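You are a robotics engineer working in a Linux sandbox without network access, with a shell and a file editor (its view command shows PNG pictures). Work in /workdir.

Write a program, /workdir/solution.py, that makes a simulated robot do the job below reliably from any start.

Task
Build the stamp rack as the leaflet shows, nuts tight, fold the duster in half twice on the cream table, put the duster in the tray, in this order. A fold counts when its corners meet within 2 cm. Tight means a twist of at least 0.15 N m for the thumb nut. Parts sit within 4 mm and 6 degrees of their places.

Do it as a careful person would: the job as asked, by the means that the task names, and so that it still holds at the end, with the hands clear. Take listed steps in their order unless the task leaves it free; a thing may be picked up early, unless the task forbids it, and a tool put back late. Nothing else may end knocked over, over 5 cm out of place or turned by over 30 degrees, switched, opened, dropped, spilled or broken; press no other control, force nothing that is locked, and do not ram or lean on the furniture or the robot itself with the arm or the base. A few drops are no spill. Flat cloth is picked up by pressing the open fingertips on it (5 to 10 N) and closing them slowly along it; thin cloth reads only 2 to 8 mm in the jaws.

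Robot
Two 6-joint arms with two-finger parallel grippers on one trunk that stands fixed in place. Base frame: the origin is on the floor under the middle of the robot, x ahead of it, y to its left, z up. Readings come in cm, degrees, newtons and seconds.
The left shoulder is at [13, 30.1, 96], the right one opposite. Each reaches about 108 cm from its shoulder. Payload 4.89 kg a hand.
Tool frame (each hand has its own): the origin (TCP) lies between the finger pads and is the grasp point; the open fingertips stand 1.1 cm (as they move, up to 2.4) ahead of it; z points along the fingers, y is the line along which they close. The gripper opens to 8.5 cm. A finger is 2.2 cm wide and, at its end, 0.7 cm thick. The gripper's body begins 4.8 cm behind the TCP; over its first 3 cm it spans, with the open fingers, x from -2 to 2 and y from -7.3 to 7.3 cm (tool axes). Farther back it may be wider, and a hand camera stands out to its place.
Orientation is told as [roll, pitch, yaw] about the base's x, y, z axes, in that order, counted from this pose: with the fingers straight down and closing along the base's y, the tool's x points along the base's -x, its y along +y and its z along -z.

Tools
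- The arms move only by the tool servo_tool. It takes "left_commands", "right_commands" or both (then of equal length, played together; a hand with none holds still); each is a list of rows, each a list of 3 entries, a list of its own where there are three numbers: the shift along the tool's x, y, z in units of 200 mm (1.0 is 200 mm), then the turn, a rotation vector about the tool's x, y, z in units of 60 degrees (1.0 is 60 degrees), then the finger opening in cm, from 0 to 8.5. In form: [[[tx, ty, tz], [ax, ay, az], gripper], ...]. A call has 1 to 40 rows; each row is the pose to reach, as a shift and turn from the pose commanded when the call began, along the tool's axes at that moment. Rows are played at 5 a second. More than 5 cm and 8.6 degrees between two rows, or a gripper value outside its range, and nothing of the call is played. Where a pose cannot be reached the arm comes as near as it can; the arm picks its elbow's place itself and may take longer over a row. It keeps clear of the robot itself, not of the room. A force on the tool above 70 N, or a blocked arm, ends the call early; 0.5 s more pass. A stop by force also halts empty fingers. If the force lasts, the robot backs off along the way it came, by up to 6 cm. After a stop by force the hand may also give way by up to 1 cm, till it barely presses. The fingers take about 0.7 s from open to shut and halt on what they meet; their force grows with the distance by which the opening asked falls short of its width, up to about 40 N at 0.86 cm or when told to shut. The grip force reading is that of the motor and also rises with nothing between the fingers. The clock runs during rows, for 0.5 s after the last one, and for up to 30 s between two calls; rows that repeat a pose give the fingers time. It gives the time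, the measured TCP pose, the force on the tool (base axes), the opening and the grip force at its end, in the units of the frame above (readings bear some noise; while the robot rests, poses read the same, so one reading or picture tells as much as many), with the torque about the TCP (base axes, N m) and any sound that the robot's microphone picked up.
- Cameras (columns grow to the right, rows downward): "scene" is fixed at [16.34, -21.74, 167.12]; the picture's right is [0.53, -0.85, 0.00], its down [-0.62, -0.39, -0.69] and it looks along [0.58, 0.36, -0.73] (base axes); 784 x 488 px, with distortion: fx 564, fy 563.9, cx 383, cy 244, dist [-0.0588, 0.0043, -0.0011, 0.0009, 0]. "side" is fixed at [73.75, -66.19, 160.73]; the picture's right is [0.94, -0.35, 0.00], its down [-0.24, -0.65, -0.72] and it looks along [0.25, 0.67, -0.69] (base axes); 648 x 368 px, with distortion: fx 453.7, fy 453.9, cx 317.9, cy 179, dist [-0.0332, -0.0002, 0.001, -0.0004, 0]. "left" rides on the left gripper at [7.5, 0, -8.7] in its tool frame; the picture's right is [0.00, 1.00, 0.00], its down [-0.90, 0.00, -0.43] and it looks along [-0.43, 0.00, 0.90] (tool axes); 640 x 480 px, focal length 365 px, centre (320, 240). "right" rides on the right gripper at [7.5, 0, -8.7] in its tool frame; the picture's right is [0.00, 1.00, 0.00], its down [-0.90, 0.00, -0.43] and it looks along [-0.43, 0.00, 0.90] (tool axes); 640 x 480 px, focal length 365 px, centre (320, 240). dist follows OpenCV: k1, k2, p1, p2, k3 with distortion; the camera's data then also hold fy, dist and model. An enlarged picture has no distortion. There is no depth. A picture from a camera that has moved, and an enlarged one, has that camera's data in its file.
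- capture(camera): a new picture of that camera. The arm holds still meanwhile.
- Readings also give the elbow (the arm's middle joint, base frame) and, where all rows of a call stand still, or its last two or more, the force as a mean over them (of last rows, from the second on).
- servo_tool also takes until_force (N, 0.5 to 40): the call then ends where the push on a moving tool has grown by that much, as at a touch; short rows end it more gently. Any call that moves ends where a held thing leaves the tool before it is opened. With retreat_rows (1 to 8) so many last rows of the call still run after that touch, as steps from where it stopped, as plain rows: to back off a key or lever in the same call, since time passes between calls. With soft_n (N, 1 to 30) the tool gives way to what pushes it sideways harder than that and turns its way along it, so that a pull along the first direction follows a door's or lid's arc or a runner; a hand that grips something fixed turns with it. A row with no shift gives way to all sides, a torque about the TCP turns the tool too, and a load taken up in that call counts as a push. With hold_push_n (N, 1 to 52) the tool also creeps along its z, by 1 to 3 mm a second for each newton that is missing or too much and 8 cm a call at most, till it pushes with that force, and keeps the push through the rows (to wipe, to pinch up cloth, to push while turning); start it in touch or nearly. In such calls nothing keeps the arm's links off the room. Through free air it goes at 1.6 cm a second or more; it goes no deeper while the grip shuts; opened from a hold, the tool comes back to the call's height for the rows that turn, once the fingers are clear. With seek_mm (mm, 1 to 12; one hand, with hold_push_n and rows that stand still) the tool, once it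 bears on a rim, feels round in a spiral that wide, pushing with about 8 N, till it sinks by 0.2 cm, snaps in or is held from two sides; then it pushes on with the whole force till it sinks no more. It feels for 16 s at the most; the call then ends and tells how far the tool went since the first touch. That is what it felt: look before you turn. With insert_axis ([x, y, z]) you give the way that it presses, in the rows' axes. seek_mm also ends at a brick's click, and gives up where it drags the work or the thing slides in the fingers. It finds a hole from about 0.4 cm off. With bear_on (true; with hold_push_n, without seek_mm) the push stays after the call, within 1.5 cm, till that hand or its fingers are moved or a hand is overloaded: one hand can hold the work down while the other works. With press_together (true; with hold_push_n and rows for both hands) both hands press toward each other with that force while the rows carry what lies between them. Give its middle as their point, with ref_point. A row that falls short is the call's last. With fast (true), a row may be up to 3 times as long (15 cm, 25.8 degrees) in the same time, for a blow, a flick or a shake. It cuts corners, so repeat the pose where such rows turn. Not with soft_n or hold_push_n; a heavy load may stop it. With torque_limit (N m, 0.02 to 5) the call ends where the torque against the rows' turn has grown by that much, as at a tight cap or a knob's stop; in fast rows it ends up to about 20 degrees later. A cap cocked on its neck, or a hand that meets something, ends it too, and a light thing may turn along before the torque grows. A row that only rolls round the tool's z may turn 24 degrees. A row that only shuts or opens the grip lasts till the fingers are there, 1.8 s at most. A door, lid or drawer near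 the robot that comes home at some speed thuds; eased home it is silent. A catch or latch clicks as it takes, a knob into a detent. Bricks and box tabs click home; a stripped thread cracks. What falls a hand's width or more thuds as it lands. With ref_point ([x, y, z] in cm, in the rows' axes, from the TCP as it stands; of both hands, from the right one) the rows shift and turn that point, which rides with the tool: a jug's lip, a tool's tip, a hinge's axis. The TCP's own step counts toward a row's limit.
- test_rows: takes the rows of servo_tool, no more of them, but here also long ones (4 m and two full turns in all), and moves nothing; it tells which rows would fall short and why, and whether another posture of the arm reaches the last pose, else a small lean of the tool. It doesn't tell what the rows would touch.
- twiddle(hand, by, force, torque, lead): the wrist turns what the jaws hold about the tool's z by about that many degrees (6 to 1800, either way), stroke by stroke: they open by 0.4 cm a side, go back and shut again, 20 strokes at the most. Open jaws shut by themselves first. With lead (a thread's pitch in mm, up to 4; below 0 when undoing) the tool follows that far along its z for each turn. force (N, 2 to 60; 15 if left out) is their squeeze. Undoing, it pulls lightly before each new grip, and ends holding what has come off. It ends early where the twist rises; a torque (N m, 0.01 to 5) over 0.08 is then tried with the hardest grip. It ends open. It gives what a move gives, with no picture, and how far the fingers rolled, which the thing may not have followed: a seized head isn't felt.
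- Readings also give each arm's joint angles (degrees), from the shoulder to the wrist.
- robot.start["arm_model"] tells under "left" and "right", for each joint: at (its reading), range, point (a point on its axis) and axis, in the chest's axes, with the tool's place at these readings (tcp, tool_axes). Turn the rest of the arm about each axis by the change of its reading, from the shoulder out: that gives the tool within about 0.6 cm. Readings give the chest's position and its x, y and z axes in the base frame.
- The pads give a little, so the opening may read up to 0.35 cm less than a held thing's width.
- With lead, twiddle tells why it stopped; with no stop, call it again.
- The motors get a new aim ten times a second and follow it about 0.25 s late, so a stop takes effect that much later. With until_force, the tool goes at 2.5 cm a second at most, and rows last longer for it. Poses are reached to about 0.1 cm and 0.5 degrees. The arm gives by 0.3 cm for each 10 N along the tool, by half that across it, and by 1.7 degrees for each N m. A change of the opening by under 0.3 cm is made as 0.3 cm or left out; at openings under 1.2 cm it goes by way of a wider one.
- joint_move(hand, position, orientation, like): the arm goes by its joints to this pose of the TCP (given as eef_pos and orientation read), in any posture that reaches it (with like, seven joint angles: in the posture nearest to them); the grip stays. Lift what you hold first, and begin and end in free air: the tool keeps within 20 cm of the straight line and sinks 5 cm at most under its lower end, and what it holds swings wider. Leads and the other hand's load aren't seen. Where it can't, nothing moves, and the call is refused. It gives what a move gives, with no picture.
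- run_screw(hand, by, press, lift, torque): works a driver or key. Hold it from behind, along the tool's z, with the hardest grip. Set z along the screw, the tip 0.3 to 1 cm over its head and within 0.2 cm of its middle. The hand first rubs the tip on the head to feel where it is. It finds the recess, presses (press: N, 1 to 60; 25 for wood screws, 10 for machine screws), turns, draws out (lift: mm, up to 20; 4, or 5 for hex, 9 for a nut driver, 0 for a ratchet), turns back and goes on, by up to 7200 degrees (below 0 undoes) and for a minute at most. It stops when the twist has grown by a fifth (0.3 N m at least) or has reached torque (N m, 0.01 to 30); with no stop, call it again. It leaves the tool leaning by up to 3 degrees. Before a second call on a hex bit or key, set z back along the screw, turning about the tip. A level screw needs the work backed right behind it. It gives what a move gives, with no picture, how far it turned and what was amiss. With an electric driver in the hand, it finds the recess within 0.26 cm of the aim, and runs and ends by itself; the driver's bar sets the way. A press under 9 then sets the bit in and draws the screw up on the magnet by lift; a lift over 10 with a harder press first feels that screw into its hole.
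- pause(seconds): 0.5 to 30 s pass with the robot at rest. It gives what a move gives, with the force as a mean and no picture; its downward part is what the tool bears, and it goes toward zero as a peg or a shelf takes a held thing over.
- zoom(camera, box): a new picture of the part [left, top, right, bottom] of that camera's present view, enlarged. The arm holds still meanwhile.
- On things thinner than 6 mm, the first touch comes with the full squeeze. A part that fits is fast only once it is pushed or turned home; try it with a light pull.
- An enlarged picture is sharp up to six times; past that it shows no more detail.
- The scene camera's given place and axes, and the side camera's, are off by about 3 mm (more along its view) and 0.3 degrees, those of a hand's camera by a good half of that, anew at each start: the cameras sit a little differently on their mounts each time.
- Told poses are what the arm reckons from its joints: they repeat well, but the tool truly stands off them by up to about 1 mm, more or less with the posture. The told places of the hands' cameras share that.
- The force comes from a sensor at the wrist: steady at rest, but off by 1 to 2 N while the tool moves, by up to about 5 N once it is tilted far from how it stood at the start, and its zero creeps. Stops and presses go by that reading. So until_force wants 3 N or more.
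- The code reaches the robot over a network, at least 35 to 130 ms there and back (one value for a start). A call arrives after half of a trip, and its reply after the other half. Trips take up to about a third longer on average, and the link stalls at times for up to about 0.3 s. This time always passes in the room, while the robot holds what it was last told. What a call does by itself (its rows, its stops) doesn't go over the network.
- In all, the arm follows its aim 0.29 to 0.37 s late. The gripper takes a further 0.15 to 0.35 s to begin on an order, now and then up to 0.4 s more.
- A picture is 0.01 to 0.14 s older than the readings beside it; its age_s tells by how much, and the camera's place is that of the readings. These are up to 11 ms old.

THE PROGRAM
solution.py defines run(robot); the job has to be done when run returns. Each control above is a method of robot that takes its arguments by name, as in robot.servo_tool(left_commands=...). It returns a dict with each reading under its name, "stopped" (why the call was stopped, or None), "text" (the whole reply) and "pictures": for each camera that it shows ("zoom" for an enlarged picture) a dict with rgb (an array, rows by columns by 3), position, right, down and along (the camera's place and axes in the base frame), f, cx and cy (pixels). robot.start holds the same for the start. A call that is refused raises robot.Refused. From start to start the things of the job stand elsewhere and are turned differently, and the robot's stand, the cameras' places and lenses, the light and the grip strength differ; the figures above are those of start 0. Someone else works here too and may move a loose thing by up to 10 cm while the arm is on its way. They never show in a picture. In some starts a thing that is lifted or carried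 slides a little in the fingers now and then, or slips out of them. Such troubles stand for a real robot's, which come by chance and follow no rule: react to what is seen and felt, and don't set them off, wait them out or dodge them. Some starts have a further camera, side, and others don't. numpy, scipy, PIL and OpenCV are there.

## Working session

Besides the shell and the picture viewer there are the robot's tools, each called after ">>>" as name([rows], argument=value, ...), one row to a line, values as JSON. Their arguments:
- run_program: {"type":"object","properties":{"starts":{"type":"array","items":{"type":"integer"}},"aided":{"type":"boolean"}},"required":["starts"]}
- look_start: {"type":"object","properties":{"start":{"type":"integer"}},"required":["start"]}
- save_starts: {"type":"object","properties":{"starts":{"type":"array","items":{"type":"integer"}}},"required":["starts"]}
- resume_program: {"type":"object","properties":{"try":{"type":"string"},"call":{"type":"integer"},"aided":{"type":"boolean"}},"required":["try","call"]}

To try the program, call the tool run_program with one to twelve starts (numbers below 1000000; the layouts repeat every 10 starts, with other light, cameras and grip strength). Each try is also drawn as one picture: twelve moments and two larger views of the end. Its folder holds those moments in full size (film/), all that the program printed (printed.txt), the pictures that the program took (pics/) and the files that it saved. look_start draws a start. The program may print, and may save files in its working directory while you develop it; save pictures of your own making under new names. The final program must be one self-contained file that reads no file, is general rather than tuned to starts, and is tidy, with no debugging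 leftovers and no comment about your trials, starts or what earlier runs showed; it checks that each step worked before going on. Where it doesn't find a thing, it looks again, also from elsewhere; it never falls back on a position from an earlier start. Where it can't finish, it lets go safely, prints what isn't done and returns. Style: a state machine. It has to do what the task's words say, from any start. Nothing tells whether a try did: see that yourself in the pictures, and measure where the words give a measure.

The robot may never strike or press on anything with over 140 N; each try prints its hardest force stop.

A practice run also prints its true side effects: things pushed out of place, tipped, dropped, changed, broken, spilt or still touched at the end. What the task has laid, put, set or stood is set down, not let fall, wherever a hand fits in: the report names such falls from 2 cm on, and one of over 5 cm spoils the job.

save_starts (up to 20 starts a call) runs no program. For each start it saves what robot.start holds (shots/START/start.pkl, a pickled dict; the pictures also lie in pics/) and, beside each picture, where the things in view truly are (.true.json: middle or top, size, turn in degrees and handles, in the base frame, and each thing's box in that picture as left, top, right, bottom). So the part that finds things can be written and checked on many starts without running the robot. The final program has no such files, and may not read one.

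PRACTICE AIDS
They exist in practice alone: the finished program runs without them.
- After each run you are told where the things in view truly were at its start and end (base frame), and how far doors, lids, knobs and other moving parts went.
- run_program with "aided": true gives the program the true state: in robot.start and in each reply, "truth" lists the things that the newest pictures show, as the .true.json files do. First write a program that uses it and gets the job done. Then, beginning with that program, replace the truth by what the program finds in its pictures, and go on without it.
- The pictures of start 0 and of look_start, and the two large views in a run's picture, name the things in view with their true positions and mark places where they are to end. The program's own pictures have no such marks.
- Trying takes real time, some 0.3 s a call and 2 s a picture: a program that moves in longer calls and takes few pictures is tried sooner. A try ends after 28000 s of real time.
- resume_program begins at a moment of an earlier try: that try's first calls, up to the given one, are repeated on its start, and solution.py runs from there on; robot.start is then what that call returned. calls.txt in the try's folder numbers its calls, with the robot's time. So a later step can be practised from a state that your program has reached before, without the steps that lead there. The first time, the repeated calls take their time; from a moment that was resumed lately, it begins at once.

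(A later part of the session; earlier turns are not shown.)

>>> run_program(starts=[50,51,52,53,54,55,56,57,58,59], aided=true)

```text
start 50: the program ran to its end; ended at 167 s after 58 calls; force stops 0; side effects: duster is still touched; picture: runs/026_start50/film.png
truly, at the start (base frame, cm): stamp rack base middle [90.7, 48.0, 75.1], turned -90.0 degrees; small ink pad middle [90.5, 68.0, 74.8], turned -90.0 degrees; rack post middle [81.5, 69.0, 80.0], turned -90.0 degrees; rack post middle [81.5, 51.0, 80.0], turned -90.0 degrees; slotted bar middle [67.5, 60.0, 76.9], turned -90.0 degrees; round stamp middle [80.5, 60.0, 78.5], turned -90.0 degrees; round stamp middle [73.7, 43.9, 76.9], turned -76.0 degrees; round stamp middle [80.5, 64.6, 78.5], turned -90.0 degrees; thumb nut middle [83.6, 73.4, 74.7], turned -115.0 degrees; thumb nut middle [62.2, 51.2, 74.7], turned -169.0 degrees; stamp knob middle [87.6, 62.7, 75.1], turned -34.0 degrees; stamp knob middle [74.0, 60.0, 76.7], turned 90.0 degrees; stamp knob middle [76.1, 52.8, 76.7], turned -120.0 degrees; duster middle [82.4, 24.0, 75.9], its own corners [[76.5, 17.2, 74.1], [73.1, 26.1, 75.0], [86.7, 27.1, 74.1], [90.4, 15.4, 74.1]], 32% lying open; cream table top [98.5, 29.0, 74.0], turned -90.0 degrees; duster tray top [82.2, -10.0, 74.4], turned -65.0 degrees
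truly, at the end (base frame, cm): stamp rack base middle [90.7, 48.0, 75.1], turned -90.0 degrees; small ink pad middle [90.5, 68.0, 74.8], turned -90.0 degrees; rack post middle [81.5, 69.0, 80.0], turned -90.0 degrees; rack post middle [81.5, 51.0, 80.0], turned -90.0 degrees; slotted bar middle [67.5, 60.0, 76.9], turned -90.0 degrees; round stamp middle [80.5, 60.0, 78.5], turned -90.0 degrees; round stamp middle [76.2, 83.7, 76.9], turned -179.0 degrees; round stamp middle [80.5, 64.6, 78.5], turned -90.0 degrees; thumb nut middle [83.6, 73.4, 74.7], turned -115.0 degrees; thumb nut middle [62.2, 51.2, 74.7], turned -169.0 degrees; stamp knob middle [87.6, 62.7, 75.1], turned -34.0 degrees; stamp knob middle [74.0, 60.0, 76.7], turned 90.0 degrees; stamp knob middle [76.1, 52.8, 76.7], turned -120.0 degrees; duster middle [70.9, 28.1, 74.8], its own corners [[74.6, 24.3, 74.7], [71.8, 13.8, 74.5], [72.3, 14.1, 75.1], [76.5, 43.4, 76.2]], 39% lying open; cream table top [98.5, 29.0, 74.0], turned -90.0 degrees; duster tray top [82.2, -10.0, 74.4], turned -65.0 degrees
[25 28s] >> tip [90.16 15.38 74.2 ] 0.30
[35 71s] >> -90 0.23 [ 3. 12. 23. 35.] 0.38
[44 107s] >> 0 0.23 [ 3. 18. 25. 30.] 0.29
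[51 137s] >> 90 0.23 [ 3. 17. 27. 31.] 0.42
[57 164s] >> 180 0.23 [ 3. 19. 30. 30.] 0.39
[58 167s] >> END real 469 pics 20

start 51: the program ran to its end; ended at 182 s after 64 calls; force stops 0; side effects: duster is still touched; picture: runs/026_start51/film.png
truly, at the start (base frame, cm): stamp rack base middle [95.4, 47.2, 75.1], turned -90.0 degrees; small ink pad middle [97.6, 65.9, 74.8], turned -70.0 degrees; rack post middle [86.5, 64.0, 80.0], turned -90.0 degrees; rack post middle [86.5, 46.0, 80.0], turned -90.0 degrees; slotted bar middle [72.5, 55.0, 76.9], turned -90.0 degrees; round stamp middle [85.5, 55.0, 78.5], turned -90.0 degrees; round stamp middle [78.8, 63.8, 78.5], turned 44.0 degrees; round stamp middle [85.5, 59.6, 78.5], turned -90.0 degrees; thumb nut middle [74.1, 39.8, 74.7], turned 69.0 degrees; thumb nut middle [85.4, 39.1, 74.7], turned -44.0 degrees; stamp knob middle [97.0, 71.2, 75.1], turned 21.0 degrees; stamp knob middle [79.0, 55.0, 76.7], turned 90.0 degrees; stamp knob middle [65.2, 52.0, 75.1], turned -142.0 degrees; duster middle [83.2, 11.2, 75.8], its own corners [[77.2, 2.0, 74.1], [75.5, 13.2, 75.9], [88.6, 15.6, 74.1], [93.4, 7.1, 74.4]], 29% lying open; cream table top [103.5, 24.0, 74.0], turned -90.0 degrees; duster tray top [81.7, -15.4, 74.4], turned -84.0 degrees
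truly, at the end (base frame, cm): stamp rack base middle [95.4, 47.2, 75.1], turned -90.0 degrees; small ink pad middle [97.6, 65.9, 74.8], turned -70.0 degrees; rack post middle [86.5, 64.0, 80.0], turned -90.0 degrees; rack post middle [86.5, 46.0, 80.0], turned -90.0 degrees; slotted bar middle [72.5, 55.0, 76.9], turned -90.0 degrees; round stamp middle [85.5, 55.0, 78.5], turned -90.0 degrees; round stamp middle [78.8, 63.8, 78.5], turned 44.0 degrees; round stamp middle [85.5, 59.6, 78.5], turned -90.0 degrees; thumb nut middle [83.7, 72.6, 75.3], turned 20.0 degrees; thumb nut middle [83.5, 85.9, 75.3], turned 172.0 degrees; stamp knob middle [97.0, 71.2, 75.1], turned 21.0 degrees; stamp knob middle [79.0, 55.0, 76.7], turned 90.0 degrees; stamp knob middle [65.2, 52.0, 75.1], turned -142.0 degrees; duster middle [75.4, 27.7, 75.2], its own corners [[77.4, 18.1, 76.0], [78.2, 17.9, 74.5], [77.8, 19.9, 74.7], [76.4, 28.1, 75.6]], 26% lying open; cream table top [103.5, 24.0, 74.0], turned -90.0 degrees; duster tray top [81.7, -15.4, 74.4], turned -84.0 degrees
[31 41s] >> tip [93.16  7.2  74.2 ] 0.50
[41 84s] >> -90 0.17 [10. 17. 20. 30.] 0.37
[50 122s] >> 0 0.17 [ 9. 14. 18. 20.] 0.34
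[57 152s] >> 90 0.17 [ 8. 19. 19. 23.] 0.31
[63 179s] >> 180 0.17 [11. 19. 21. 21.] 0.26
[64 182s] >> END real 523 pics 22

start 52: the program ran to its end; ended at 148 s after 54 calls; force stops 0; side effects: duster is still touched; picture: runs/026_start52/film.png
truly, at the start (base frame, cm): stamp rack base middle [94.9, 41.7, 75.1], turned -91.0 degrees; small ink pad middle [89.6, 62.5, 74.8], turned -101.0 degrees; rack post middle [81.5, 64.0, 80.0], turned -90.0 degrees; rack post middle [81.5, 46.0, 80.0], turned -90.0 degrees; slotted bar middle [67.5, 55.0, 76.9], turned -90.0 degrees; round stamp middle [80.5, 55.0, 78.5], turned -90.0 degrees; round stamp middle [86.8, 53.1, 75.4], turned -180.0 degrees; round stamp middle [80.5, 59.6, 78.5], turned -90.0 degrees; thumb nut middle [71.2, 68.7, 75.2], turned 179.0 degrees; thumb nut middle [88.4, 72.0, 74.7], turned -73.0 degrees; stamp knob middle [76.8, 43.4, 76.7], turned 3.0 degrees; stamp knob middle [74.0, 55.0, 76.7], turned 90.0 degrees; stamp knob middle [60.2, 53.9, 75.1], turned 81.0 degrees; duster middle [86.0, 9.8, 76.0], its own corners [[78.9, 2.6, 74.1], [79.4, 14.2, 76.5], [92.1, 12.6, 74.1], [92.6, 1.4, 74.2]], 29% lying open; cream table top [98.5, 24.0, 74.0], turned -90.0 degrees; duster tray top [77.7, -13.8, 74.4], turned -51.0 degrees
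truly, at the end (base frame, cm): stamp rack base middle [94.9, 41.7, 75.1], turned -91.0 degrees; small ink pad middle [89.6, 62.5, 74.8], turned -101.0 degrees; rack post middle [81.5, 64.0, 80.0], turned -90.0 degrees; rack post middle [81.5, 46.0, 80.0], turned -90.0 degrees; slotted bar middle [67.5, 55.0, 76.9], turned -90.0 degrees; round stamp middle [80.5, 55.0, 78.5], turned -90.0 degrees; round stamp middle [86.8, 53.1, 75.4], turned -180.0 degrees; round stamp middle [80.5, 59.6, 78.5], turned -90.0 degrees; thumb nut middle [71.2, 68.7, 75.2], turned 179.0 degrees; thumb nut middle [88.4, 72.0, 74.7], turned -73.0 degrees; stamp knob middle [76.8, 43.4, 76.7], turned 3.0 degrees; stamp knob middle [74.0, 55.0, 76.7], turned 90.0 degrees; stamp knob middle [60.2, 53.9, 75.1], turned 81.0 degrees; duster middle [71.9, 25.8, 75.1], its own corners [[71.8, 15.5, 75.2], [74.3, 16.7, 74.1], [78.3, 18.9, 77.5], [74.5, 30.3, 74.2]], 33% lying open; cream table top [98.5, 24.0, 74.0], turned -90.0 degrees; duster tray top [77.7, -13.8, 74.4], turned -51.0 degrees
[21 14s] >> tip [92.32  1.52 74.2 ] 0.40
[31 50s] >> -90 0.19 [10. 12. 22. 29.] 0.29
[40 88s] >> 0 0.15 [ 9. 19. 20. 22.] 0.25
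[47 118s] >> 90 0.15 [ 8. 18. 19. 26.] 0.33
[53 145s] >> 180 0.15 [ 9. 21. 22. 24.] 0.33
[54 148s] >> END real 431 pics 20

start 53: the program ran to its end; ended at 187 s after 68 calls; force stops 0; side effects: duster is still touched; picture: runs/026_start53/film.png
truly, at the start (base frame, cm): stamp rack base middle [98.6, 39.3, 75.1], turned -97.0 degrees; small ink pad middle [95.9, 57.0, 74.8], turned -95.0 degrees; rack post middle [86.5, 59.0, 80.0], turned -90.0 degrees; rack post middle [86.5, 41.0, 80.0], turned -90.0 degrees; slotted bar middle [72.5, 50.0, 76.9], turned -90.0 degrees; round stamp middle [85.5, 50.0, 78.5], turned -90.0 degrees; round stamp middle [75.9, 35.8, 76.9], turned -66.0 degrees; round stamp middle [85.5, 54.6, 78.5], turned -90.0 degrees; thumb nut middle [88.6, 34.5, 74.7], turned 10.0 degrees; thumb nut middle [79.2, 63.9, 75.2], turned -6.0 degrees; stamp knob middle [82.5, 31.0, 75.1], turned 129.0 degrees; stamp knob middle [79.0, 50.0, 76.7], turned 90.0 degrees; stamp knob middle [94.5, 63.5, 75.1], turned 15.0 degrees; duster middle [92.5, 12.8, 75.7], its own corners [[87.4, 2.7, 74.1], [84.5, 14.2, 76.2], [95.0, 18.3, 74.1], [104.7, 8.1, 74.5]], 36% lying open; cream table top [103.5, 19.0, 74.0], turned -90.0 degrees; duster tray top [85.1, -16.9, 74.4], turned -79.0 degrees
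truly, at the end (base frame, cm): stamp rack base middle [98.6, 39.3, 75.1], turned -97.0 degrees; small ink pad middle [95.9, 57.0, 74.8], turned -95.0 degrees; rack post middle [86.5, 59.0, 80.0], turned -90.0 degrees; rack post middle [86.5, 41.0, 80.0], turned -90.0 degrees; slotted bar middle [72.5, 50.0, 76.9], turned -90.0 degrees; round stamp middle [85.5, 50.0, 78.5], turned -90.0 degrees; round stamp middle [82.1, 65.3, 75.6], turned -153.0 degrees; round stamp middle [85.5, 54.6, 78.5], turned -90.0 degrees; thumb nut middle [81.5, 73.9, 74.7], turned -54.0 degrees; thumb nut middle [79.2, 63.9, 75.2], turned -6.0 degrees; stamp knob middle [76.0, 69.0, 75.2], turned -8.0 degrees; stamp knob middle [79.0, 50.0, 76.7], turned 90.0 degrees; stamp knob middle [94.5, 63.5, 75.1], turned 15.0 degrees; duster middle [74.3, 18.2, 75.3], its own corners [[79.3, 15.9, 74.1], [71.9, 3.1, 74.5], [72.8, 5.3, 74.4], [79.1, 36.1, 74.1]], 38% lying open; cream table top [103.5, 19.0, 74.0], turned -90.0 degrees; duster tray top [85.1, -16.9, 74.4], turned -79.0 degrees
[35 51s] >> tip [104.5    8.16  74.2 ] 0.50
[45 89s] >> -90 0.20 [ 2. 14. 27. 36.] 0.40
[54 128s] >> 0 0.20 [ 3. 17. 24. 26.] 0.31
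[61 157s] >> 90 0.20 [ 2. 15. 27. 29.] 0.43
[67 184s] >> 180 0.20 [ 2. 18. 29. 32.] 0.38
[68 187s] >> END real 466 pics 22

start 54: the program ran to its end; ended at 179 s after 62 calls; force stops 0; side effects: duster is still touched; picture: runs/026_start54/film.png
truly, at the start (base frame, cm): stamp rack base middle [95.8, 41.4, 75.1], turned -93.0 degrees; small ink pad middle [98.2, 61.9, 74.8], turned -83.0 degrees; rack post middle [86.5, 59.0, 80.0], turned -90.0 degrees; rack post middle [86.5, 41.0, 80.0], turned -90.0 degrees; slotted bar middle [72.5, 50.0, 76.9], turned -90.0 degrees; round stamp middle [85.5, 50.0, 78.5], turned -90.0 degrees; round stamp middle [99.4, 65.4, 76.4], turned 156.0 degrees; round stamp middle [85.5, 54.6, 78.5], turned -90.0 degrees; thumb nut middle [82.4, 41.0, 76.3], turned 107.0 degrees; thumb nut middle [64.9, 44.5, 74.7], turned -92.0 degrees; stamp knob middle [87.4, 36.5, 75.1], turned -120.0 degrees; stamp knob middle [79.0, 50.0, 76.7], turned 90.0 degrees; stamp knob middle [72.8, 29.5, 75.2], turned -137.0 degrees; duster middle [86.4, 9.7, 75.6], its own corners [[81.6, 0.6, 74.1], [77.9, 10.7, 74.1], [91.4, 14.9, 74.1], [97.9, 7.7, 74.4]], 33% lying open; cream table top [103.5, 19.0, 74.0], turned -90.0 degrees; duster tray top [86.6, -19.5, 74.4], turned -107.0 degrees
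truly, at the end (base frame, cm): stamp rack base middle [95.8, 41.4, 75.1], turned -93.0 degrees; small ink pad middle [98.2, 61.9, 74.8], turned -83.0 degrees; rack post middle [86.5, 59.0, 80.0], turned -90.0 degrees; rack post middle [86.5, 41.0, 80.0], turned -90.0 degrees; slotted bar middle [72.5, 50.0, 76.9], turned -90.0 degrees; round stamp middle [85.5, 50.0, 78.5], turned -90.0 degrees; round stamp middle [99.4, 65.4, 76.4], turned 156.0 degrees; round stamp middle [85.5, 54.6, 78.5], turned -90.0 degrees; thumb nut middle [82.4, 41.0, 76.3], turned 107.0 degrees; thumb nut middle [64.9, 44.5, 74.7], turned -92.0 degrees; stamp knob middle [83.8, 70.0, 75.2], turned -49.0 degrees; stamp knob middle [79.0, 50.0, 76.7], turned 90.0 degrees; stamp knob middle [81.6, 79.6, 75.1], turned -113.0 degrees; duster middle [77.3, 24.1, 75.3], its own corners [[74.4, 13.3, 75.6], [77.8, 12.5, 74.4], [80.3, 14.8, 75.8], [79.2, 25.3, 76.7]], 26% lying open; cream table top [103.5, 19.0, 74.0], turned -90.0 degrees; duster tray top [86.6, -19.5, 74.4], turned -107.0 degrees
[29 42s] >> tip [97.43  7.8  74.2 ] 0.70
[39 79s] >> -90 0.32 [ 6. 13. 16. 29.] 0.38
[48 119s] >> 0 0.28 [ 6.  8. 14. 18.] 0.22
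[55 149s] >> 90 0.28 [ 7. 17. 18. 22.] 0.28
[61 176s] >> 180 0.32 [ 9. 19. 21. 22.] 0.26
[62 179s] >> END real 524 pics 20

start 55: the program ran to its end; ended at 167 s after 62 calls; force stops 0; side effects: duster is still touched; picture: runs/026_start55/film.png
truly, at the start (base frame, cm): stamp rack base middle [91.3, 39.4, 75.1], turned -89.0 degrees; small ink pad middle [92.0, 58.9, 74.8], turned -76.0 degrees; rack post middle [81.5, 59.0, 80.0], turned -90.0 degrees; rack post middle [81.5, 41.0, 80.0], turned -90.0 degrees; slotted bar middle [67.5, 50.0, 76.9], turned -90.0 degrees; round stamp middle [80.5, 50.0, 78.5], turned -90.0 degrees; round stamp middle [85.2, 36.6, 75.6], turned -54.0 degrees; round stamp middle [80.5, 54.6, 78.5], turned -90.0 degrees; thumb nut middle [73.3, 64.3, 74.7], turned 36.0 degrees; thumb nut middle [95.7, 61.8, 74.7], turned -127.0 degrees; stamp knob middle [74.6, 31.4, 75.1], turned 179.0 degrees; stamp knob middle [74.0, 50.0, 76.7], turned 90.0 degrees; stamp knob middle [90.6, 52.9, 75.1], turned 164.0 degrees; duster middle [81.3, 7.0, 75.7], its own corners [[70.6, 1.3, 74.1], [73.6, 13.3, 75.0], [87.1, 8.0, 74.1], [81.7, -0.1, 76.6]], 34% lying open; cream table top [98.5, 19.0, 74.0], turned -90.0 degrees; duster tray top [78.1, -20.2, 74.4], turned -84.0 degrees
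truly, at the end (base frame, cm): stamp rack base middle [92.0, 39.6, 75.1], turned -88.0 degrees; small ink pad middle [92.0, 58.9, 74.8], turned -76.0 degrees; rack post middle [81.5, 59.0, 80.0], turned -90.0 degrees; rack post middle [81.5, 41.0, 80.0], turned -90.0 degrees; slotted bar middle [67.5, 50.0, 76.9], turned -90.0 degrees; round stamp middle [80.5, 50.0, 78.5], turned -90.0 degrees; round stamp middle [85.1, 37.8, 75.6], turned -43.0 degrees; round stamp middle [80.5, 54.6, 78.5], turned -90.0 degrees; thumb nut middle [95.7, 61.8, 74.7], turned -127.0 degrees; stamp knob middle [78.9, 78.9, 75.1], turned 119.0 degrees; stamp knob middle [74.0, 50.0, 76.7], turned 90.0 degrees; stamp knob middle [90.6, 52.9, 75.1], turned 164.0 degrees; duster middle [77.3, 29.4, 75.4], its own corners [[84.0, 24.5, 74.1], [74.8, 33.7, 77.8], [80.9, 28.7, 74.6], [78.5, 17.6, 74.1]], 26% lying open; cream table top [98.5, 19.0, 74.0], turned -90.0 degrees; duster tray top [78.1, -20.2, 74.4], turned -84.0 degrees; stamp parts board middle [74.5, 50.0, 75.3], turned -90.0 degrees
[30 36s] >> tip [73.79 13.42 74.2 ] 0.70
[40 73s] >> -90 0.40 [ 1.  8. 20. 32.] 0.51
[46 100s] >> 0 0.40 [ 1. 10. 26. 28.] 0.42
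[52 125s] >> 90 0.40 [ 1. 14. 24. 25.] 0.38
[61 164s] >> 180 0.40 [ 1.  9. 14. 17.] 0.26
[62 167s] >> END real 532 pics 21

start 56: the program ran to its end; ended at 158 s after 58 calls; force stops 0; side effects: duster is still touched; picture: runs/026_start56/film.png
truly, at the start (base frame, cm): stamp rack base middle [92.4, 40.3, 75.1], turned -77.0 degrees; small ink pad middle [91.9, 64.5, 74.8], turned -65.0 degrees; rack post middle [81.5, 64.0, 80.0], turned -90.0 degrees; rack post middle [81.5, 46.0, 80.0], turned -90.0 degrees; slotted bar middle [67.5, 55.0, 76.9], turned -90.0 degrees; round stamp middle [80.5, 55.0, 78.5], turned -90.0 degrees; round stamp middle [69.5, 72.3, 76.9], turned 36.0 degrees; round stamp middle [80.5, 59.6, 78.5], turned -90.0 degrees; thumb nut middle [75.0, 64.5, 76.3], turned 90.0 degrees; thumb nut middle [77.7, 35.4, 74.7], turned -25.0 degrees; stamp knob middle [76.5, 72.7, 75.1], turned 9.0 degrees; stamp knob middle [74.0, 55.0, 76.7], turned 90.0 degrees; stamp knob middle [90.6, 69.9, 75.2], turned -154.0 degrees; duster middle [83.9, 16.7, 75.8], its own corners [[79.1, 6.0, 74.1], [74.8, 15.0, 74.7], [89.9, 22.7, 74.1], [93.0, 15.7, 74.1]], 31% lying open; cream table top [98.5, 24.0, 74.0], turned -90.0 degrees; duster tray top [78.1, -15.1, 74.4], turned -103.0 degrees
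truly, at the end (base frame, cm): stamp rack base middle [92.4, 40.3, 75.1], turned -77.0 degrees; small ink pad middle [91.9, 64.5, 74.8], turned -65.0 degrees; rack post middle [81.5, 64.0, 80.0], turned -90.0 degrees; rack post middle [81.5, 46.0, 80.0], turned -90.0 degrees; slotted bar middle [67.5, 55.0, 76.9], turned -90.0 degrees; round stamp middle [80.5, 55.0, 78.5], turned -90.0 degrees; round stamp middle [69.5, 72.3, 76.9], turned 36.0 degrees; round stamp middle [80.5, 59.6, 78.5], turned -90.0 degrees; thumb nut middle [75.0, 64.5, 76.3], turned 90.0 degrees; thumb nut middle [76.3, 79.0, 74.7], turned -9.0 degrees; stamp knob middle [76.5, 72.7, 75.1], turned 9.0 degrees; stamp knob middle [74.0, 55.0, 76.7], turned 90.0 degrees; stamp knob middle [90.6, 69.9, 75.2], turned -154.0 degrees; duster middle [71.2, 32.6, 75.0], its own corners [[65.4, 23.1, 74.7], [78.2, 23.3, 75.0], [71.3, 22.9, 74.4], [67.4, 32.2, 75.6]], 29% lying open; cream table top [98.5, 24.0, 74.0], turned -90.0 degrees; duster tray top [78.1, -15.1, 74.4], turned -103.0 degrees
[25 24s] >> tip [92.71 15.48 74.2 ] 0.40
[35 62s] >> -90 0.28 [ 9. 16. 18. 22.] 0.27
[44 99s] >> 0 0.28 [ 9. 16. 17. 20.] 0.19
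[51 129s] >> 90 0.28 [ 4.  9. 14. 20.] 0.32
[57 156s] >> 180 0.28 [ 9. 16. 16. 18.] 0.29
[58 158s] >> END real 586 pics 20

start 57: the program ran to its end; ended at 162 s after 58 calls; force stops 0; side effects: sr grip0 on the floor; duster is still touched; picture: runs/026_start57/film.png
truly, at the start (base frame, cm): stamp rack base middle [91.1, 51.8, 75.1], turned -93.0 degrees; small ink pad middle [90.8, 69.1, 74.8], turned -94.0 degrees; rack post middle [81.5, 69.0, 80.0], turned -90.0 degrees; rack post middle [81.5, 51.0, 80.0], turned -90.0 degrees; slotted bar middle [67.5, 60.0, 76.9], turned -90.0 degrees; round stamp middle [80.5, 60.0, 78.5], turned -90.0 degrees; round stamp middle [61.3, 59.9, 76.9], turned 66.0 degrees; round stamp middle [80.5, 64.6, 78.5], turned -90.0 degrees; thumb nut middle [93.1, 76.1, 74.7], turned 141.0 degrees; thumb nut middle [82.5, 54.9, 76.3], turned 74.0 degrees; stamp knob middle [78.8, 43.3, 75.1], turned 36.0 degrees; stamp knob middle [74.0, 60.0, 76.7], turned 90.0 degrees; stamp knob middle [77.8, 77.2, 75.1], turned -104.0 degrees; duster middle [85.2, 24.9, 75.8], its own corners [[79.4, 17.8, 74.1], [76.5, 26.5, 74.6], [91.5, 30.0, 74.1], [90.5, 14.0, 74.1]], 33% lying open; cream table top [98.5, 29.0, 74.0], turned -90.0 degrees; duster tray top [80.0, -9.5, 74.4], turned -87.0 degrees
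truly, at the end (base frame, cm): stamp rack base middle [91.1, 51.8, 75.1], turned -93.0 degrees; small ink pad middle [90.8, 69.1, 74.8], turned -94.0 degrees; rack post middle [81.5, 69.0, 80.0], turned -90.0 degrees; rack post middle [81.5, 51.0, 80.0], turned -90.0 degrees; slotted bar middle [67.5, 60.0, 76.9], turned -90.0 degrees; round stamp middle [80.5, 60.0, 78.5], turned -90.0 degrees; round stamp middle [61.3, 59.9, 76.9], turned 66.0 degrees; round stamp middle [80.5, 64.6, 78.5], turned -90.0 degrees; thumb nut middle [93.1, 76.1, 74.7], turned 141.0 degrees; thumb nut middle [82.5, 54.9, 76.3], turned 74.0 degrees; stamp knob middle [108.9, 65.4, 1.3], turned -89.0 degrees; stamp knob middle [74.0, 60.0, 76.7], turned 90.0 degrees; stamp knob middle [77.8, 77.2, 75.1], turned -104.0 degrees; duster middle [71.9, 28.6, 74.9], its own corners [[76.6, 28.6, 74.1], [69.2, 11.8, 74.4], [74.5, 14.0, 74.1], [74.5, 44.0, 77.7]], 41% lying open; cream table top [98.5, 29.0, 74.0], turned -90.0 degrees; duster tray top [80.0, -9.5, 74.4], turned -87.0 degrees
[24 26s] >> tip [90.48 14.39 74.2 ] 0.40
[35 66s] >> -90 0.32 [ 1.  8. 27. 35.] 0.39
[44 102s] >> 0 0.32 [ 1. 16. 27. 28.] 0.29
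[51 132s] >> 90 0.28 [ 1. 15. 27. 28.] 0.43
[57 159s] >> 180 0.28 [ 1. 16. 30. 32.] 0.41
[58 162s] >> END real 472 pics 19

start 58: the program ran to its end; ended at 168 s after 59 calls; force stops 0; side effects: duster is still touched; picture: runs/026_start58/film.png
truly, at the start (base frame, cm): stamp rack base middle [94.6, 53.1, 75.1], turned -90.0 degrees; small ink pad middle [90.1, 70.1, 74.8], turned -88.0 degrees; rack post middle [81.5, 74.0, 80.0], turned -90.0 degrees; rack post middle [81.5, 56.0, 80.0], turned -90.0 degrees; slotted bar middle [67.5, 65.0, 76.9], turned -90.0 degrees; round stamp middle [80.5, 65.0, 78.5], turned -90.0 degrees; round stamp middle [76.0, 50.6, 76.9], turned -86.0 degrees; round stamp middle [80.5, 69.6, 78.5], turned -90.0 degrees; thumb nut middle [91.9, 79.8, 74.7], turned -64.0 degrees; thumb nut middle [60.9, 66.4, 74.7], turned 48.0 degrees; stamp knob middle [68.1, 79.3, 75.1], turned 76.0 degrees; stamp knob middle [74.0, 65.0, 76.7], turned 90.0 degrees; stamp knob middle [84.4, 82.6, 75.1], turned -4.0 degrees; duster middle [78.7, 22.1, 76.0], its own corners [[72.4, 17.9, 74.1], [71.4, 27.4, 75.8], [83.4, 24.0, 74.1], [86.2, 13.7, 74.1]], 31% lying open; cream table top [98.5, 34.0, 74.0], turned -90.0 degrees; duster tray top [76.2, -5.1, 74.4], turned -70.0 degrees
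truly, at the end (base frame, cm): stamp rack base middle [94.6, 53.1, 75.1], turned -90.0 degrees; small ink pad middle [90.1, 70.1, 74.8], turned -88.0 degrees; rack post middle [81.5, 74.0, 80.0], turned -90.0 degrees; rack post middle [81.5, 56.0, 80.0], turned -90.0 degrees; slotted bar middle [67.5, 65.0, 76.9], turned -90.0 degrees; round stamp middle [80.5, 65.0, 78.5], turned -90.0 degrees; round stamp middle [75.1, 94.5, 75.6], turned -167.0 degrees; round stamp middle [80.5, 69.6, 78.5], turned -90.0 degrees; thumb nut middle [91.9, 79.8, 74.7], turned -64.0 degrees; thumb nut middle [60.9, 66.4, 74.7], turned 48.0 degrees; stamp knob middle [68.1, 79.3, 75.1], turned 76.0 degrees; stamp knob middle [74.0, 65.0, 76.7], turned 90.0 degrees; stamp knob middle [84.4, 82.6, 75.1], turned -4.0 degrees; duster middle [70.2, 38.7, 75.4], its own corners [[71.2, 31.9, 75.2], [65.7, 30.0, 74.1], [73.0, 32.1, 75.2], [73.8, 43.0, 75.9]], 23% lying open; cream table top [98.5, 34.0, 74.0], turned -90.0 degrees; duster tray top [76.2, -5.1, 74.4], turned -70.0 degrees
[25 27s] >> tip [85.87 13.97 74.2 ] 0.50
[35 65s] >> -90 0.31 [ 7. 15. 22. 31.] 0.43
[45 109s] >> 0 0.27 [ 4. 12. 14. 20.] 0.23
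[52 139s] >> 90 0.27 [ 4. 16. 17. 22.] 0.35
[58 166s] >> 180 0.31 [ 6. 17. 17. 20.] 0.23
[59 168s] >> END real 515 pics 20

start 59: the program ran to its end; ended at 175 s after 62 calls; force stops 0; side effects: duster is still touched; picture: runs/026_start59/film.png
truly, at the start (base frame, cm): stamp rack base middle [93.0, 42.6, 75.1], turned -104.0 degrees; small ink pad middle [90.2, 64.2, 74.8], turned -74.0 degrees; rack post middle [81.5, 64.0, 80.0], turned -90.0 degrees; rack post middle [81.5, 46.0, 80.0], turned -90.0 degrees; slotted bar middle [67.5, 55.0, 76.9], turned -90.0 degrees; round stamp middle [80.5, 55.0, 78.5], turned -90.0 degrees; round stamp middle [74.0, 39.4, 76.9], turned 53.0 degrees; round stamp middle [80.5, 59.6, 78.5], turned -90.0 degrees; thumb nut middle [77.6, 65.6, 76.3], turned 49.0 degrees; thumb nut middle [88.7, 73.3, 74.7], turned 46.0 degrees; stamp knob middle [81.2, 37.2, 75.1], turned 55.0 degrees; stamp knob middle [74.0, 55.0, 76.7], turned 90.0 degrees; stamp knob middle [99.5, 67.4, 75.1], turned -52.0 degrees; duster middle [86.3, 14.2, 75.4], its own corners [[81.3, 7.6, 74.1], [78.2, 16.0, 76.4], [91.8, 19.6, 74.1], [96.5, 11.1, 74.1]], 32% lying open; cream table top [98.5, 24.0, 74.0], turned -90.0 degrees; duster tray top [81.6, -14.4, 74.4], turned -73.0 degrees
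truly, at the end (base frame, cm): stamp rack base middle [93.0, 42.6, 75.1], turned -104.0 degrees; small ink pad middle [90.2, 64.2, 74.8], turned -74.0 degrees; rack post middle [81.5, 64.0, 80.0], turned -90.0 degrees; rack post middle [81.5, 46.0, 80.0], turned -90.0 degrees; slotted bar middle [67.5, 55.0, 76.9], turned -90.0 degrees; round stamp middle [80.5, 55.0, 78.5], turned -90.0 degrees; round stamp middle [79.7, 72.9, 75.6], turned 27.0 degrees; round stamp middle [80.5, 59.6, 78.5], turned -90.0 degrees; thumb nut middle [77.6, 65.6, 76.3], turned 49.0 degrees; thumb nut middle [88.7, 73.3, 74.7], turned 46.0 degrees; stamp knob middle [76.5, 79.1, 75.1], turned 59.0 degrees; stamp knob middle [74.0, 55.0, 76.7], turned 90.0 degrees; stamp knob middle [99.5, 67.4, 75.1], turned -52.0 degrees; duster middle [69.8, 28.7, 75.5], its own corners [[68.9, 21.3, 76.5], [62.3, 20.9, 74.1], [76.0, 22.9, 74.1], [74.2, 29.7, 76.9]], 29% lying open; cream table top [98.5, 24.0, 74.0], turned -90.0 degrees; duster tray top [81.6, -14.4, 74.4], turned -73.0 degrees
[29 39s] >> tip [95.84 11.55 74.2 ] 0.80
[39 76s] >> -90 0.23 [10. 13. 17. 28.] 0.38
[48 115s] >> 0 0.23 [ 5. 13. 15. 17.] 0.18
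[55 145s] >> 90 0.23 [ 8. 12. 15. 16.] 0.25
[61 172s] >> 180 0.23 [10. 17. 18. 21.] 0.29
[62 175s] >> END real 525 pics 20
```

```bash
cd /workdir; rm -f tmp/a.png; python3 cs.py -10 $(for s in 50 51 52 53 54 55 56 57 58 59; do echo 026_$s:top; done)
```

```text
(no output)
```

View /workdir/tmp/a.png

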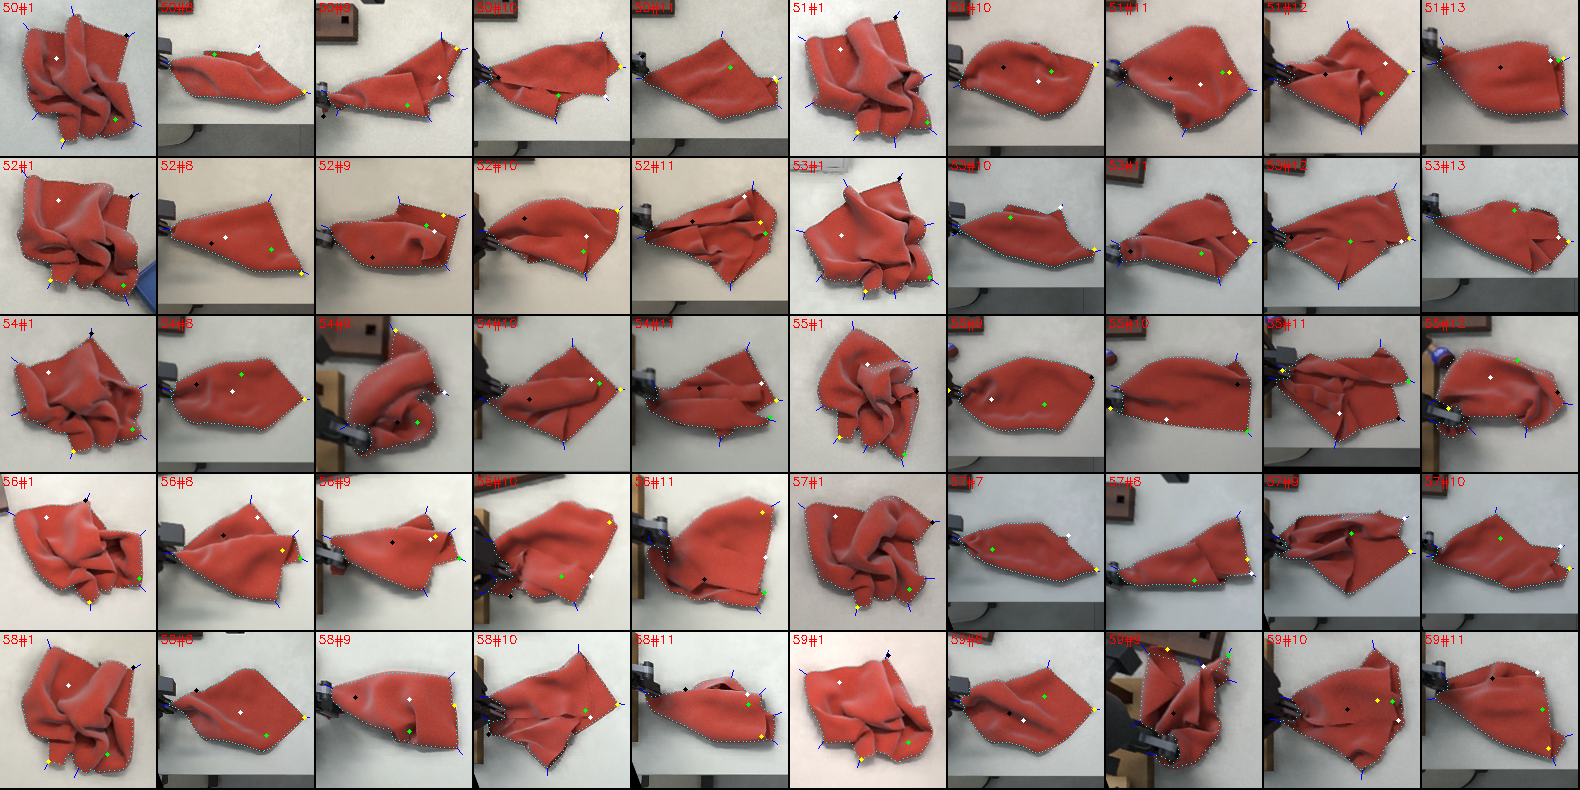

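```bash
cd /workdir; sed -n 1,125p src/30_vision.py; grep -n "def \|^class " src/50_plan.py src/40_bench.py src/60_handling.py; grep -n -i "tray" src/15_shapes.py
```

```text
# ---------------------------------------------------------------- pictures

# Hue, saturation and brightness relative to the table's white, each as
# (zero below, full from, full to, zero above).
ANY = (-999, -998, 998, 999)
COLOURS = {
    "table": (ANY, (-2, -1, 0.10, 0.16), (0.55, 0.68, 8, 9)),
    "walnut": ((-28, -10, 24, 30), (0.06, 0.12, 0.62, 0.8), (0.04, 0.1, 0.7, 0.85)),
    "oak": ((19, 24, 35, 39), (0.17, 0.25, 0.6, 0.72), (0.18, 0.3, 0.95, 1.15)),
    "beech": ((19, 24, 36, 40), (0.15, 0.23, 0.58, 0.7), (0.25, 0.42, 8, 9)),
    "brass": ((34, 39, 60, 68), (0.3, 0.48, 8, 9), (0.12, 0.22, 8, 9)),
    "bronze": ((14, 22, 60, 68), (0.68, 0.8, 8, 9), (0.04, 0.08, 8, 9)),
    "sheen": ((38, 44, 75, 95), (0.06, 0.12, 8, 9), (1.08, 1.2, 8, 9)),
    "glare": (ANY, ANY, (1.25, 1.35, 8, 9)),
    "black": (ANY, (-2, -1, 0.26, 0.42), (-2, -1, 0.36, 0.52)),
    "purple": ((244, 254, 280, 295), (0.1, 0.25, 8, 9), (0.15, 0.3, 8, 9)),
    "blue": ((205, 215, 238, 248), (0.28, 0.42, 8, 9), (0.15, 0.26, 8, 9)),
    "green": ((120, 135, 165, 180), (0.25, 0.38, 8, 9), (0.1, 0.18, 8, 9)),
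    "red": ((-25, -14, 7, 12), (0.3, 0.42, 8, 9), (0.18, 0.3, 8, 9)),
}
SHINY = ("brass", "purple")


def table_white(rgb, guess=None):
    """The table's colour in a picture; the guess where too little of it shows."""
    pixels = rgb[::4, ::4].reshape(-1, 3).astype(float) + 1
    relative = pixels if guess is None else pixels / guess
    plain = 1 - relative.min(1) / relative.max(1) < (0.3 if guess is None else 0.09)
    pixels = pixels[plain & (pixels.mean(1) > 105) & (pixels.min(1) < 250)]
    if len(pixels) < 1500:
        return np.full(3, 180.0) if guess is None else guess
    return np.median(pixels[pixels.sum(1) >= np.percentile(pixels.sum(1), 60)], axis=0)


def pick_pixels(image, pixels):
    """The image's values at sub-pixel places of any array shape; zero outside."""
    flat = np.clip(pixels, -9, 9999).astype(np.float32).reshape(-1, 2)
    padded = np.pad(flat, ((0, -len(flat) % 512 + 512), (0, 0))).reshape(-1, 512, 2)
    values = cv2.remap(image, padded, None, cv2.INTER_LINEAR).reshape(-1, *image.shape[2:])
    return values[:len(flat)].reshape(pixels.shape[:-1] + image.shape[2:])


class View:
    """A picture of a hand's camera, with the geometry to measure in it."""

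    def __init__(self, picture, tool, opening, camera_shift, white):
        self.rgb = np.ascontiguousarray(picture["rgb"])
        self.tool, self.opening = tool, opening
        self.eye = apply(tool, CAMERA + camera_shift)
        self.axes = np.array([picture["right"], picture["down"], picture["along"]], float)
        self.focal = float(picture["f"])
        self.centre = np.array([picture["cx"], picture["cy"]]) - 0.5
        self.white = table_white(self.rgb, white)
        self.maps = {}

    @cached_property
    def image(self):
        return cv2.GaussianBlur((self.rgb / self.white).astype(np.float32), (0, 0), 0.8)

    @cached_property
    def clear(self):
        """One where the picture shows the room, zero where the hand is in the way."""
        mask = np.ones(self.rgb.shape[:2], np.uint8)
        for k, (low, high) in enumerate(hand_boxes(round(self.opening, 2))[:11]):
            margin = 0.06 if k < 4 else 0.1
            corners = self.project(apply(self.tool, box_corners(low - margin, high + margin)))
            cv2.fillConvexPoly(mask, cv2.convexHull(corners.round().astype(np.int32)), 0)
        return cv2.erode(mask, np.ones((5, 5), np.uint8), borderValue=0)

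    def project(self, points):
        local = (np.asarray(points, float) - self.eye) @ self.axes.T
        return local[..., :2] * self.focal / np.maximum(local[..., 2:], 0.5) + self.centre

    def scale(self, points):
        """Pixels to the cm at the points."""
        return self.focal / np.maximum((points - self.eye) @ self.axes[2], 0.5)

    def onto(self, pixels, z):
        """Where the rays through the pixels meet a level plane."""
        rays = (np.asarray(pixels, float) - self.centre) / self.focal @ self.axes[:2] + self.axes[2]
        return self.eye + rays * (z - self.eye[2]) / np.minimum(rays[..., 2:], -0.02)

    def shows(self, points):
        return pick_pixels(self.clear, self.project(points)) > 0

    def likeness(self, colour):
        """For each pixel, from 0 to 1, how well it has the named colour."""
        if colour not in self.maps:
            hsv = cv2.cvtColor(self.image, cv2.COLOR_RGB2HSV)
            hsv[..., 0] = (hsv[..., 0] + 50) % 360 - 50
            result = np.ones(hsv.shape[:2], np.float32)
            for channel, (a, b, c, d) in zip(cv2.split(hsv), COLOURS[colour]):
                result *= np.clip(np.minimum((channel - a) / (b - a), (d - channel) / (d - c)), 0, 1)
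            if colour == "brass":
                result = np.maximum.reduce([result, *map(self.likeness, ("bronze", "sheen", "glare"))])
            if colour in SHINY:
                result = np.maximum(result, binary_fill_holes(result > 0.4))
            self.maps[colour] = result
        return self.maps[colour]

    def colour_at(self, colour, points):
        return pick_pixels(self.likeness(colour), self.project(points))


def lettering(view, band):
    """For each upright line of points round a coloured body, the share of it that thin pale strokes cover."""
    pale = pick_pixels(view.image, view.project(band)).min(-1)
    ground = grey_opening(pale, size=(11, 11), mode=("wrap", "nearest"))
    return (pale > 1.5 * ground + 0.03)[:, 10:-10].mean(1)


def hidden_by(parts, points, eye, grow=-0.12):
    """Which points are behind any of the parts, seen from the eye."""
    hidden = np.zeros(len(points), bool)
    if len(points):
        middle = points.mean(0)
        spread = norm(points - middle).max()
        for part in parts:
            if segment_distance(part.middle, middle, eye) < part.shape.radius + spread + max(grow, 0):
                back = inverse(part.pose)
                hidden |= part.shape.hides(apply(back, points), apply(back, eye), grow)
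    return hidden


Edges = namedtuple("Edges", "points pixels normals outline colours")
src/50_plan.py:28:def grasps_of(kind):
src/50_plan.py:48:class Space:
src/50_plan.py:51:    def __init__(self, bench, *without):
src/50_plan.py:62:    def hits(self, frame, boxes):
src/50_plan.py:70:    def admits_hand(self, arm, frame, opening, room, under=0.1):
src/50_plan.py:88:    def admits_part(self, part, frame, room):
src/50_plan.py:93:    def covers(self, part):
src/50_plan.py:101:class Planner:
src/50_plan.py:104:    def __init__(self, bench, arm):
src/50_plan.py:107:    def strain(self, frame):
src/50_plan.py:117:    def leeway(self, space, frame, width):
src/50_plan.py:127:    def picks(self, part, grasps):
src/50_plan.py:136:    def clears_itself(part, grasp):
src/50_plan.py:142:    def best(self, part, options, targets_for, *without):
src/50_plan.py:166:    def mounting(self, part, target, *without):
src/50_plan.py:176:        def targets_for(grasp):
src/50_plan.py:185:    def free_spots(self, part):
src/50_plan.py:200:    def resting(grasp, tilt):
src/50_plan.py:208:    def layings(self, part, grasp, tilt, spots):
src/50_plan.py:215:    def has_room(self, space, part, frame):
src/50_plan.py:220:    def setting_aside(self, part, hold, width, rotations):
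src/50_plan.py:235:    def restaging(self, part, *without):
src/50_plan.py:252:    def next_move(self, part, target):
src/50_plan.py:268:    def route(self, goal, opening, load=None, hold=None):
src/50_plan.py:275:        def raised(frame, height):
src/50_plan.py:278:        def free(frame):
src/40_bench.py:10:def resting_rotations(part):
src/40_bench.py:19:def outline_scores(shape, frame, shifts, views, others):
src/40_bench.py:41:def hole_evidence(frame, views):
src/40_bench.py:53:class Bench:
src/40_bench.py:56:    def __init__(self):
src/40_bench.py:66:    def known(self, *without):
src/40_bench.py:70:    def limits(self):
src/40_bench.py:76:    def grid(self, pitch):
src/40_bench.py:81:    def floor(self, points, *without):
src/40_bench.py:92:    def map_heaps(self, views):
src/40_bench.py:101:    def patches(self, part, views, near, large):
src/40_bench.py:134:    def guesses(self, part, views, near, large):
src/40_bench.py:148:    def refine(self, part, frame, views, spans):
src/40_bench.py:163:    def search(self, part, views, near=None):
src/40_bench.py:182:    def trials(self, part, views, near, large):
src/40_bench.py:186:    def vacant(self, part, fits):
src/40_bench.py:193:    def update(self, views):
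src/60_handling.py:8:class Handler:
src/60_handling.py:11:    def __init__(self, rig, arm):
src/60_handling.py:18:    def load_pose(self):
src/60_handling.py:22:    def slipping(self):
src/60_handling.py:26:    def travel(self, goal, opening=None):
src/60_handling.py:43:    def check_hold(self):
src/60_handling.py:49:    def rise(self, by):
src/60_handling.py:52:    def survey(self, attempt=0):
src/60_handling.py:71:    def inspect(self, part, afresh=False):
src/60_handling.py:91:    def find_label(self, part):
src/60_handling.py:116:    def confirm(self, part, view):
src/60_handling.py:126:    def seize(self, plan):
src/60_handling.py:151:    def take(self, plan):
src/60_handling.py:156:    def fit_hold(self, view, shifts, turns, spans=(0.8,) + FINE, swung=0.0):
src/60_handling.py:165:    def look_at_load(self):
src/60_handling.py:168:    def learn_hold(self):
src/60_handling.py:179:    def moved_in_hand(self, hold):
src/60_handling.py:183:    def watch_hold(self):
src/60_handling.py:201:    def hand_for(self, frame):
src/60_handling.py:205:    def lower(self, by, force, step=0.15):
src/60_handling.py:211:    def release(self, gap=0.7, back=4.5):
src/60_handling.py:219:    def put_down(self, target):
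src/60_handling.py:225:    def put_aside(self):
src/60_handling.py:235:    def restage(self, plan):
src/60_handling.py:241:    def fetch(self, parts, target):
src/60_handling.py:265:    def note(self, *a): pass  #DEV
src/60_handling.py:266:    def show(self, *a): pass  #DEV
104:TRAY_SIDE, TRAY_RIM, TRAY_FLOOR = 22.4, 2.0, 0.4
138:def tray_shape():
139:    shape, wall = Shape(), rectangle(0.6, TRAY_SIDE, (TRAY_SIDE / 2 - 0.3, 0))
141:        shape.block(outline, 0, TRAY_RIM)
142:    return shape.walls(rectangle(TRAY_SIDE, TRAY_SIDE), 0, TRAY_RIM, "blue", 1.0)
159:        "tray": tray_shape,
```

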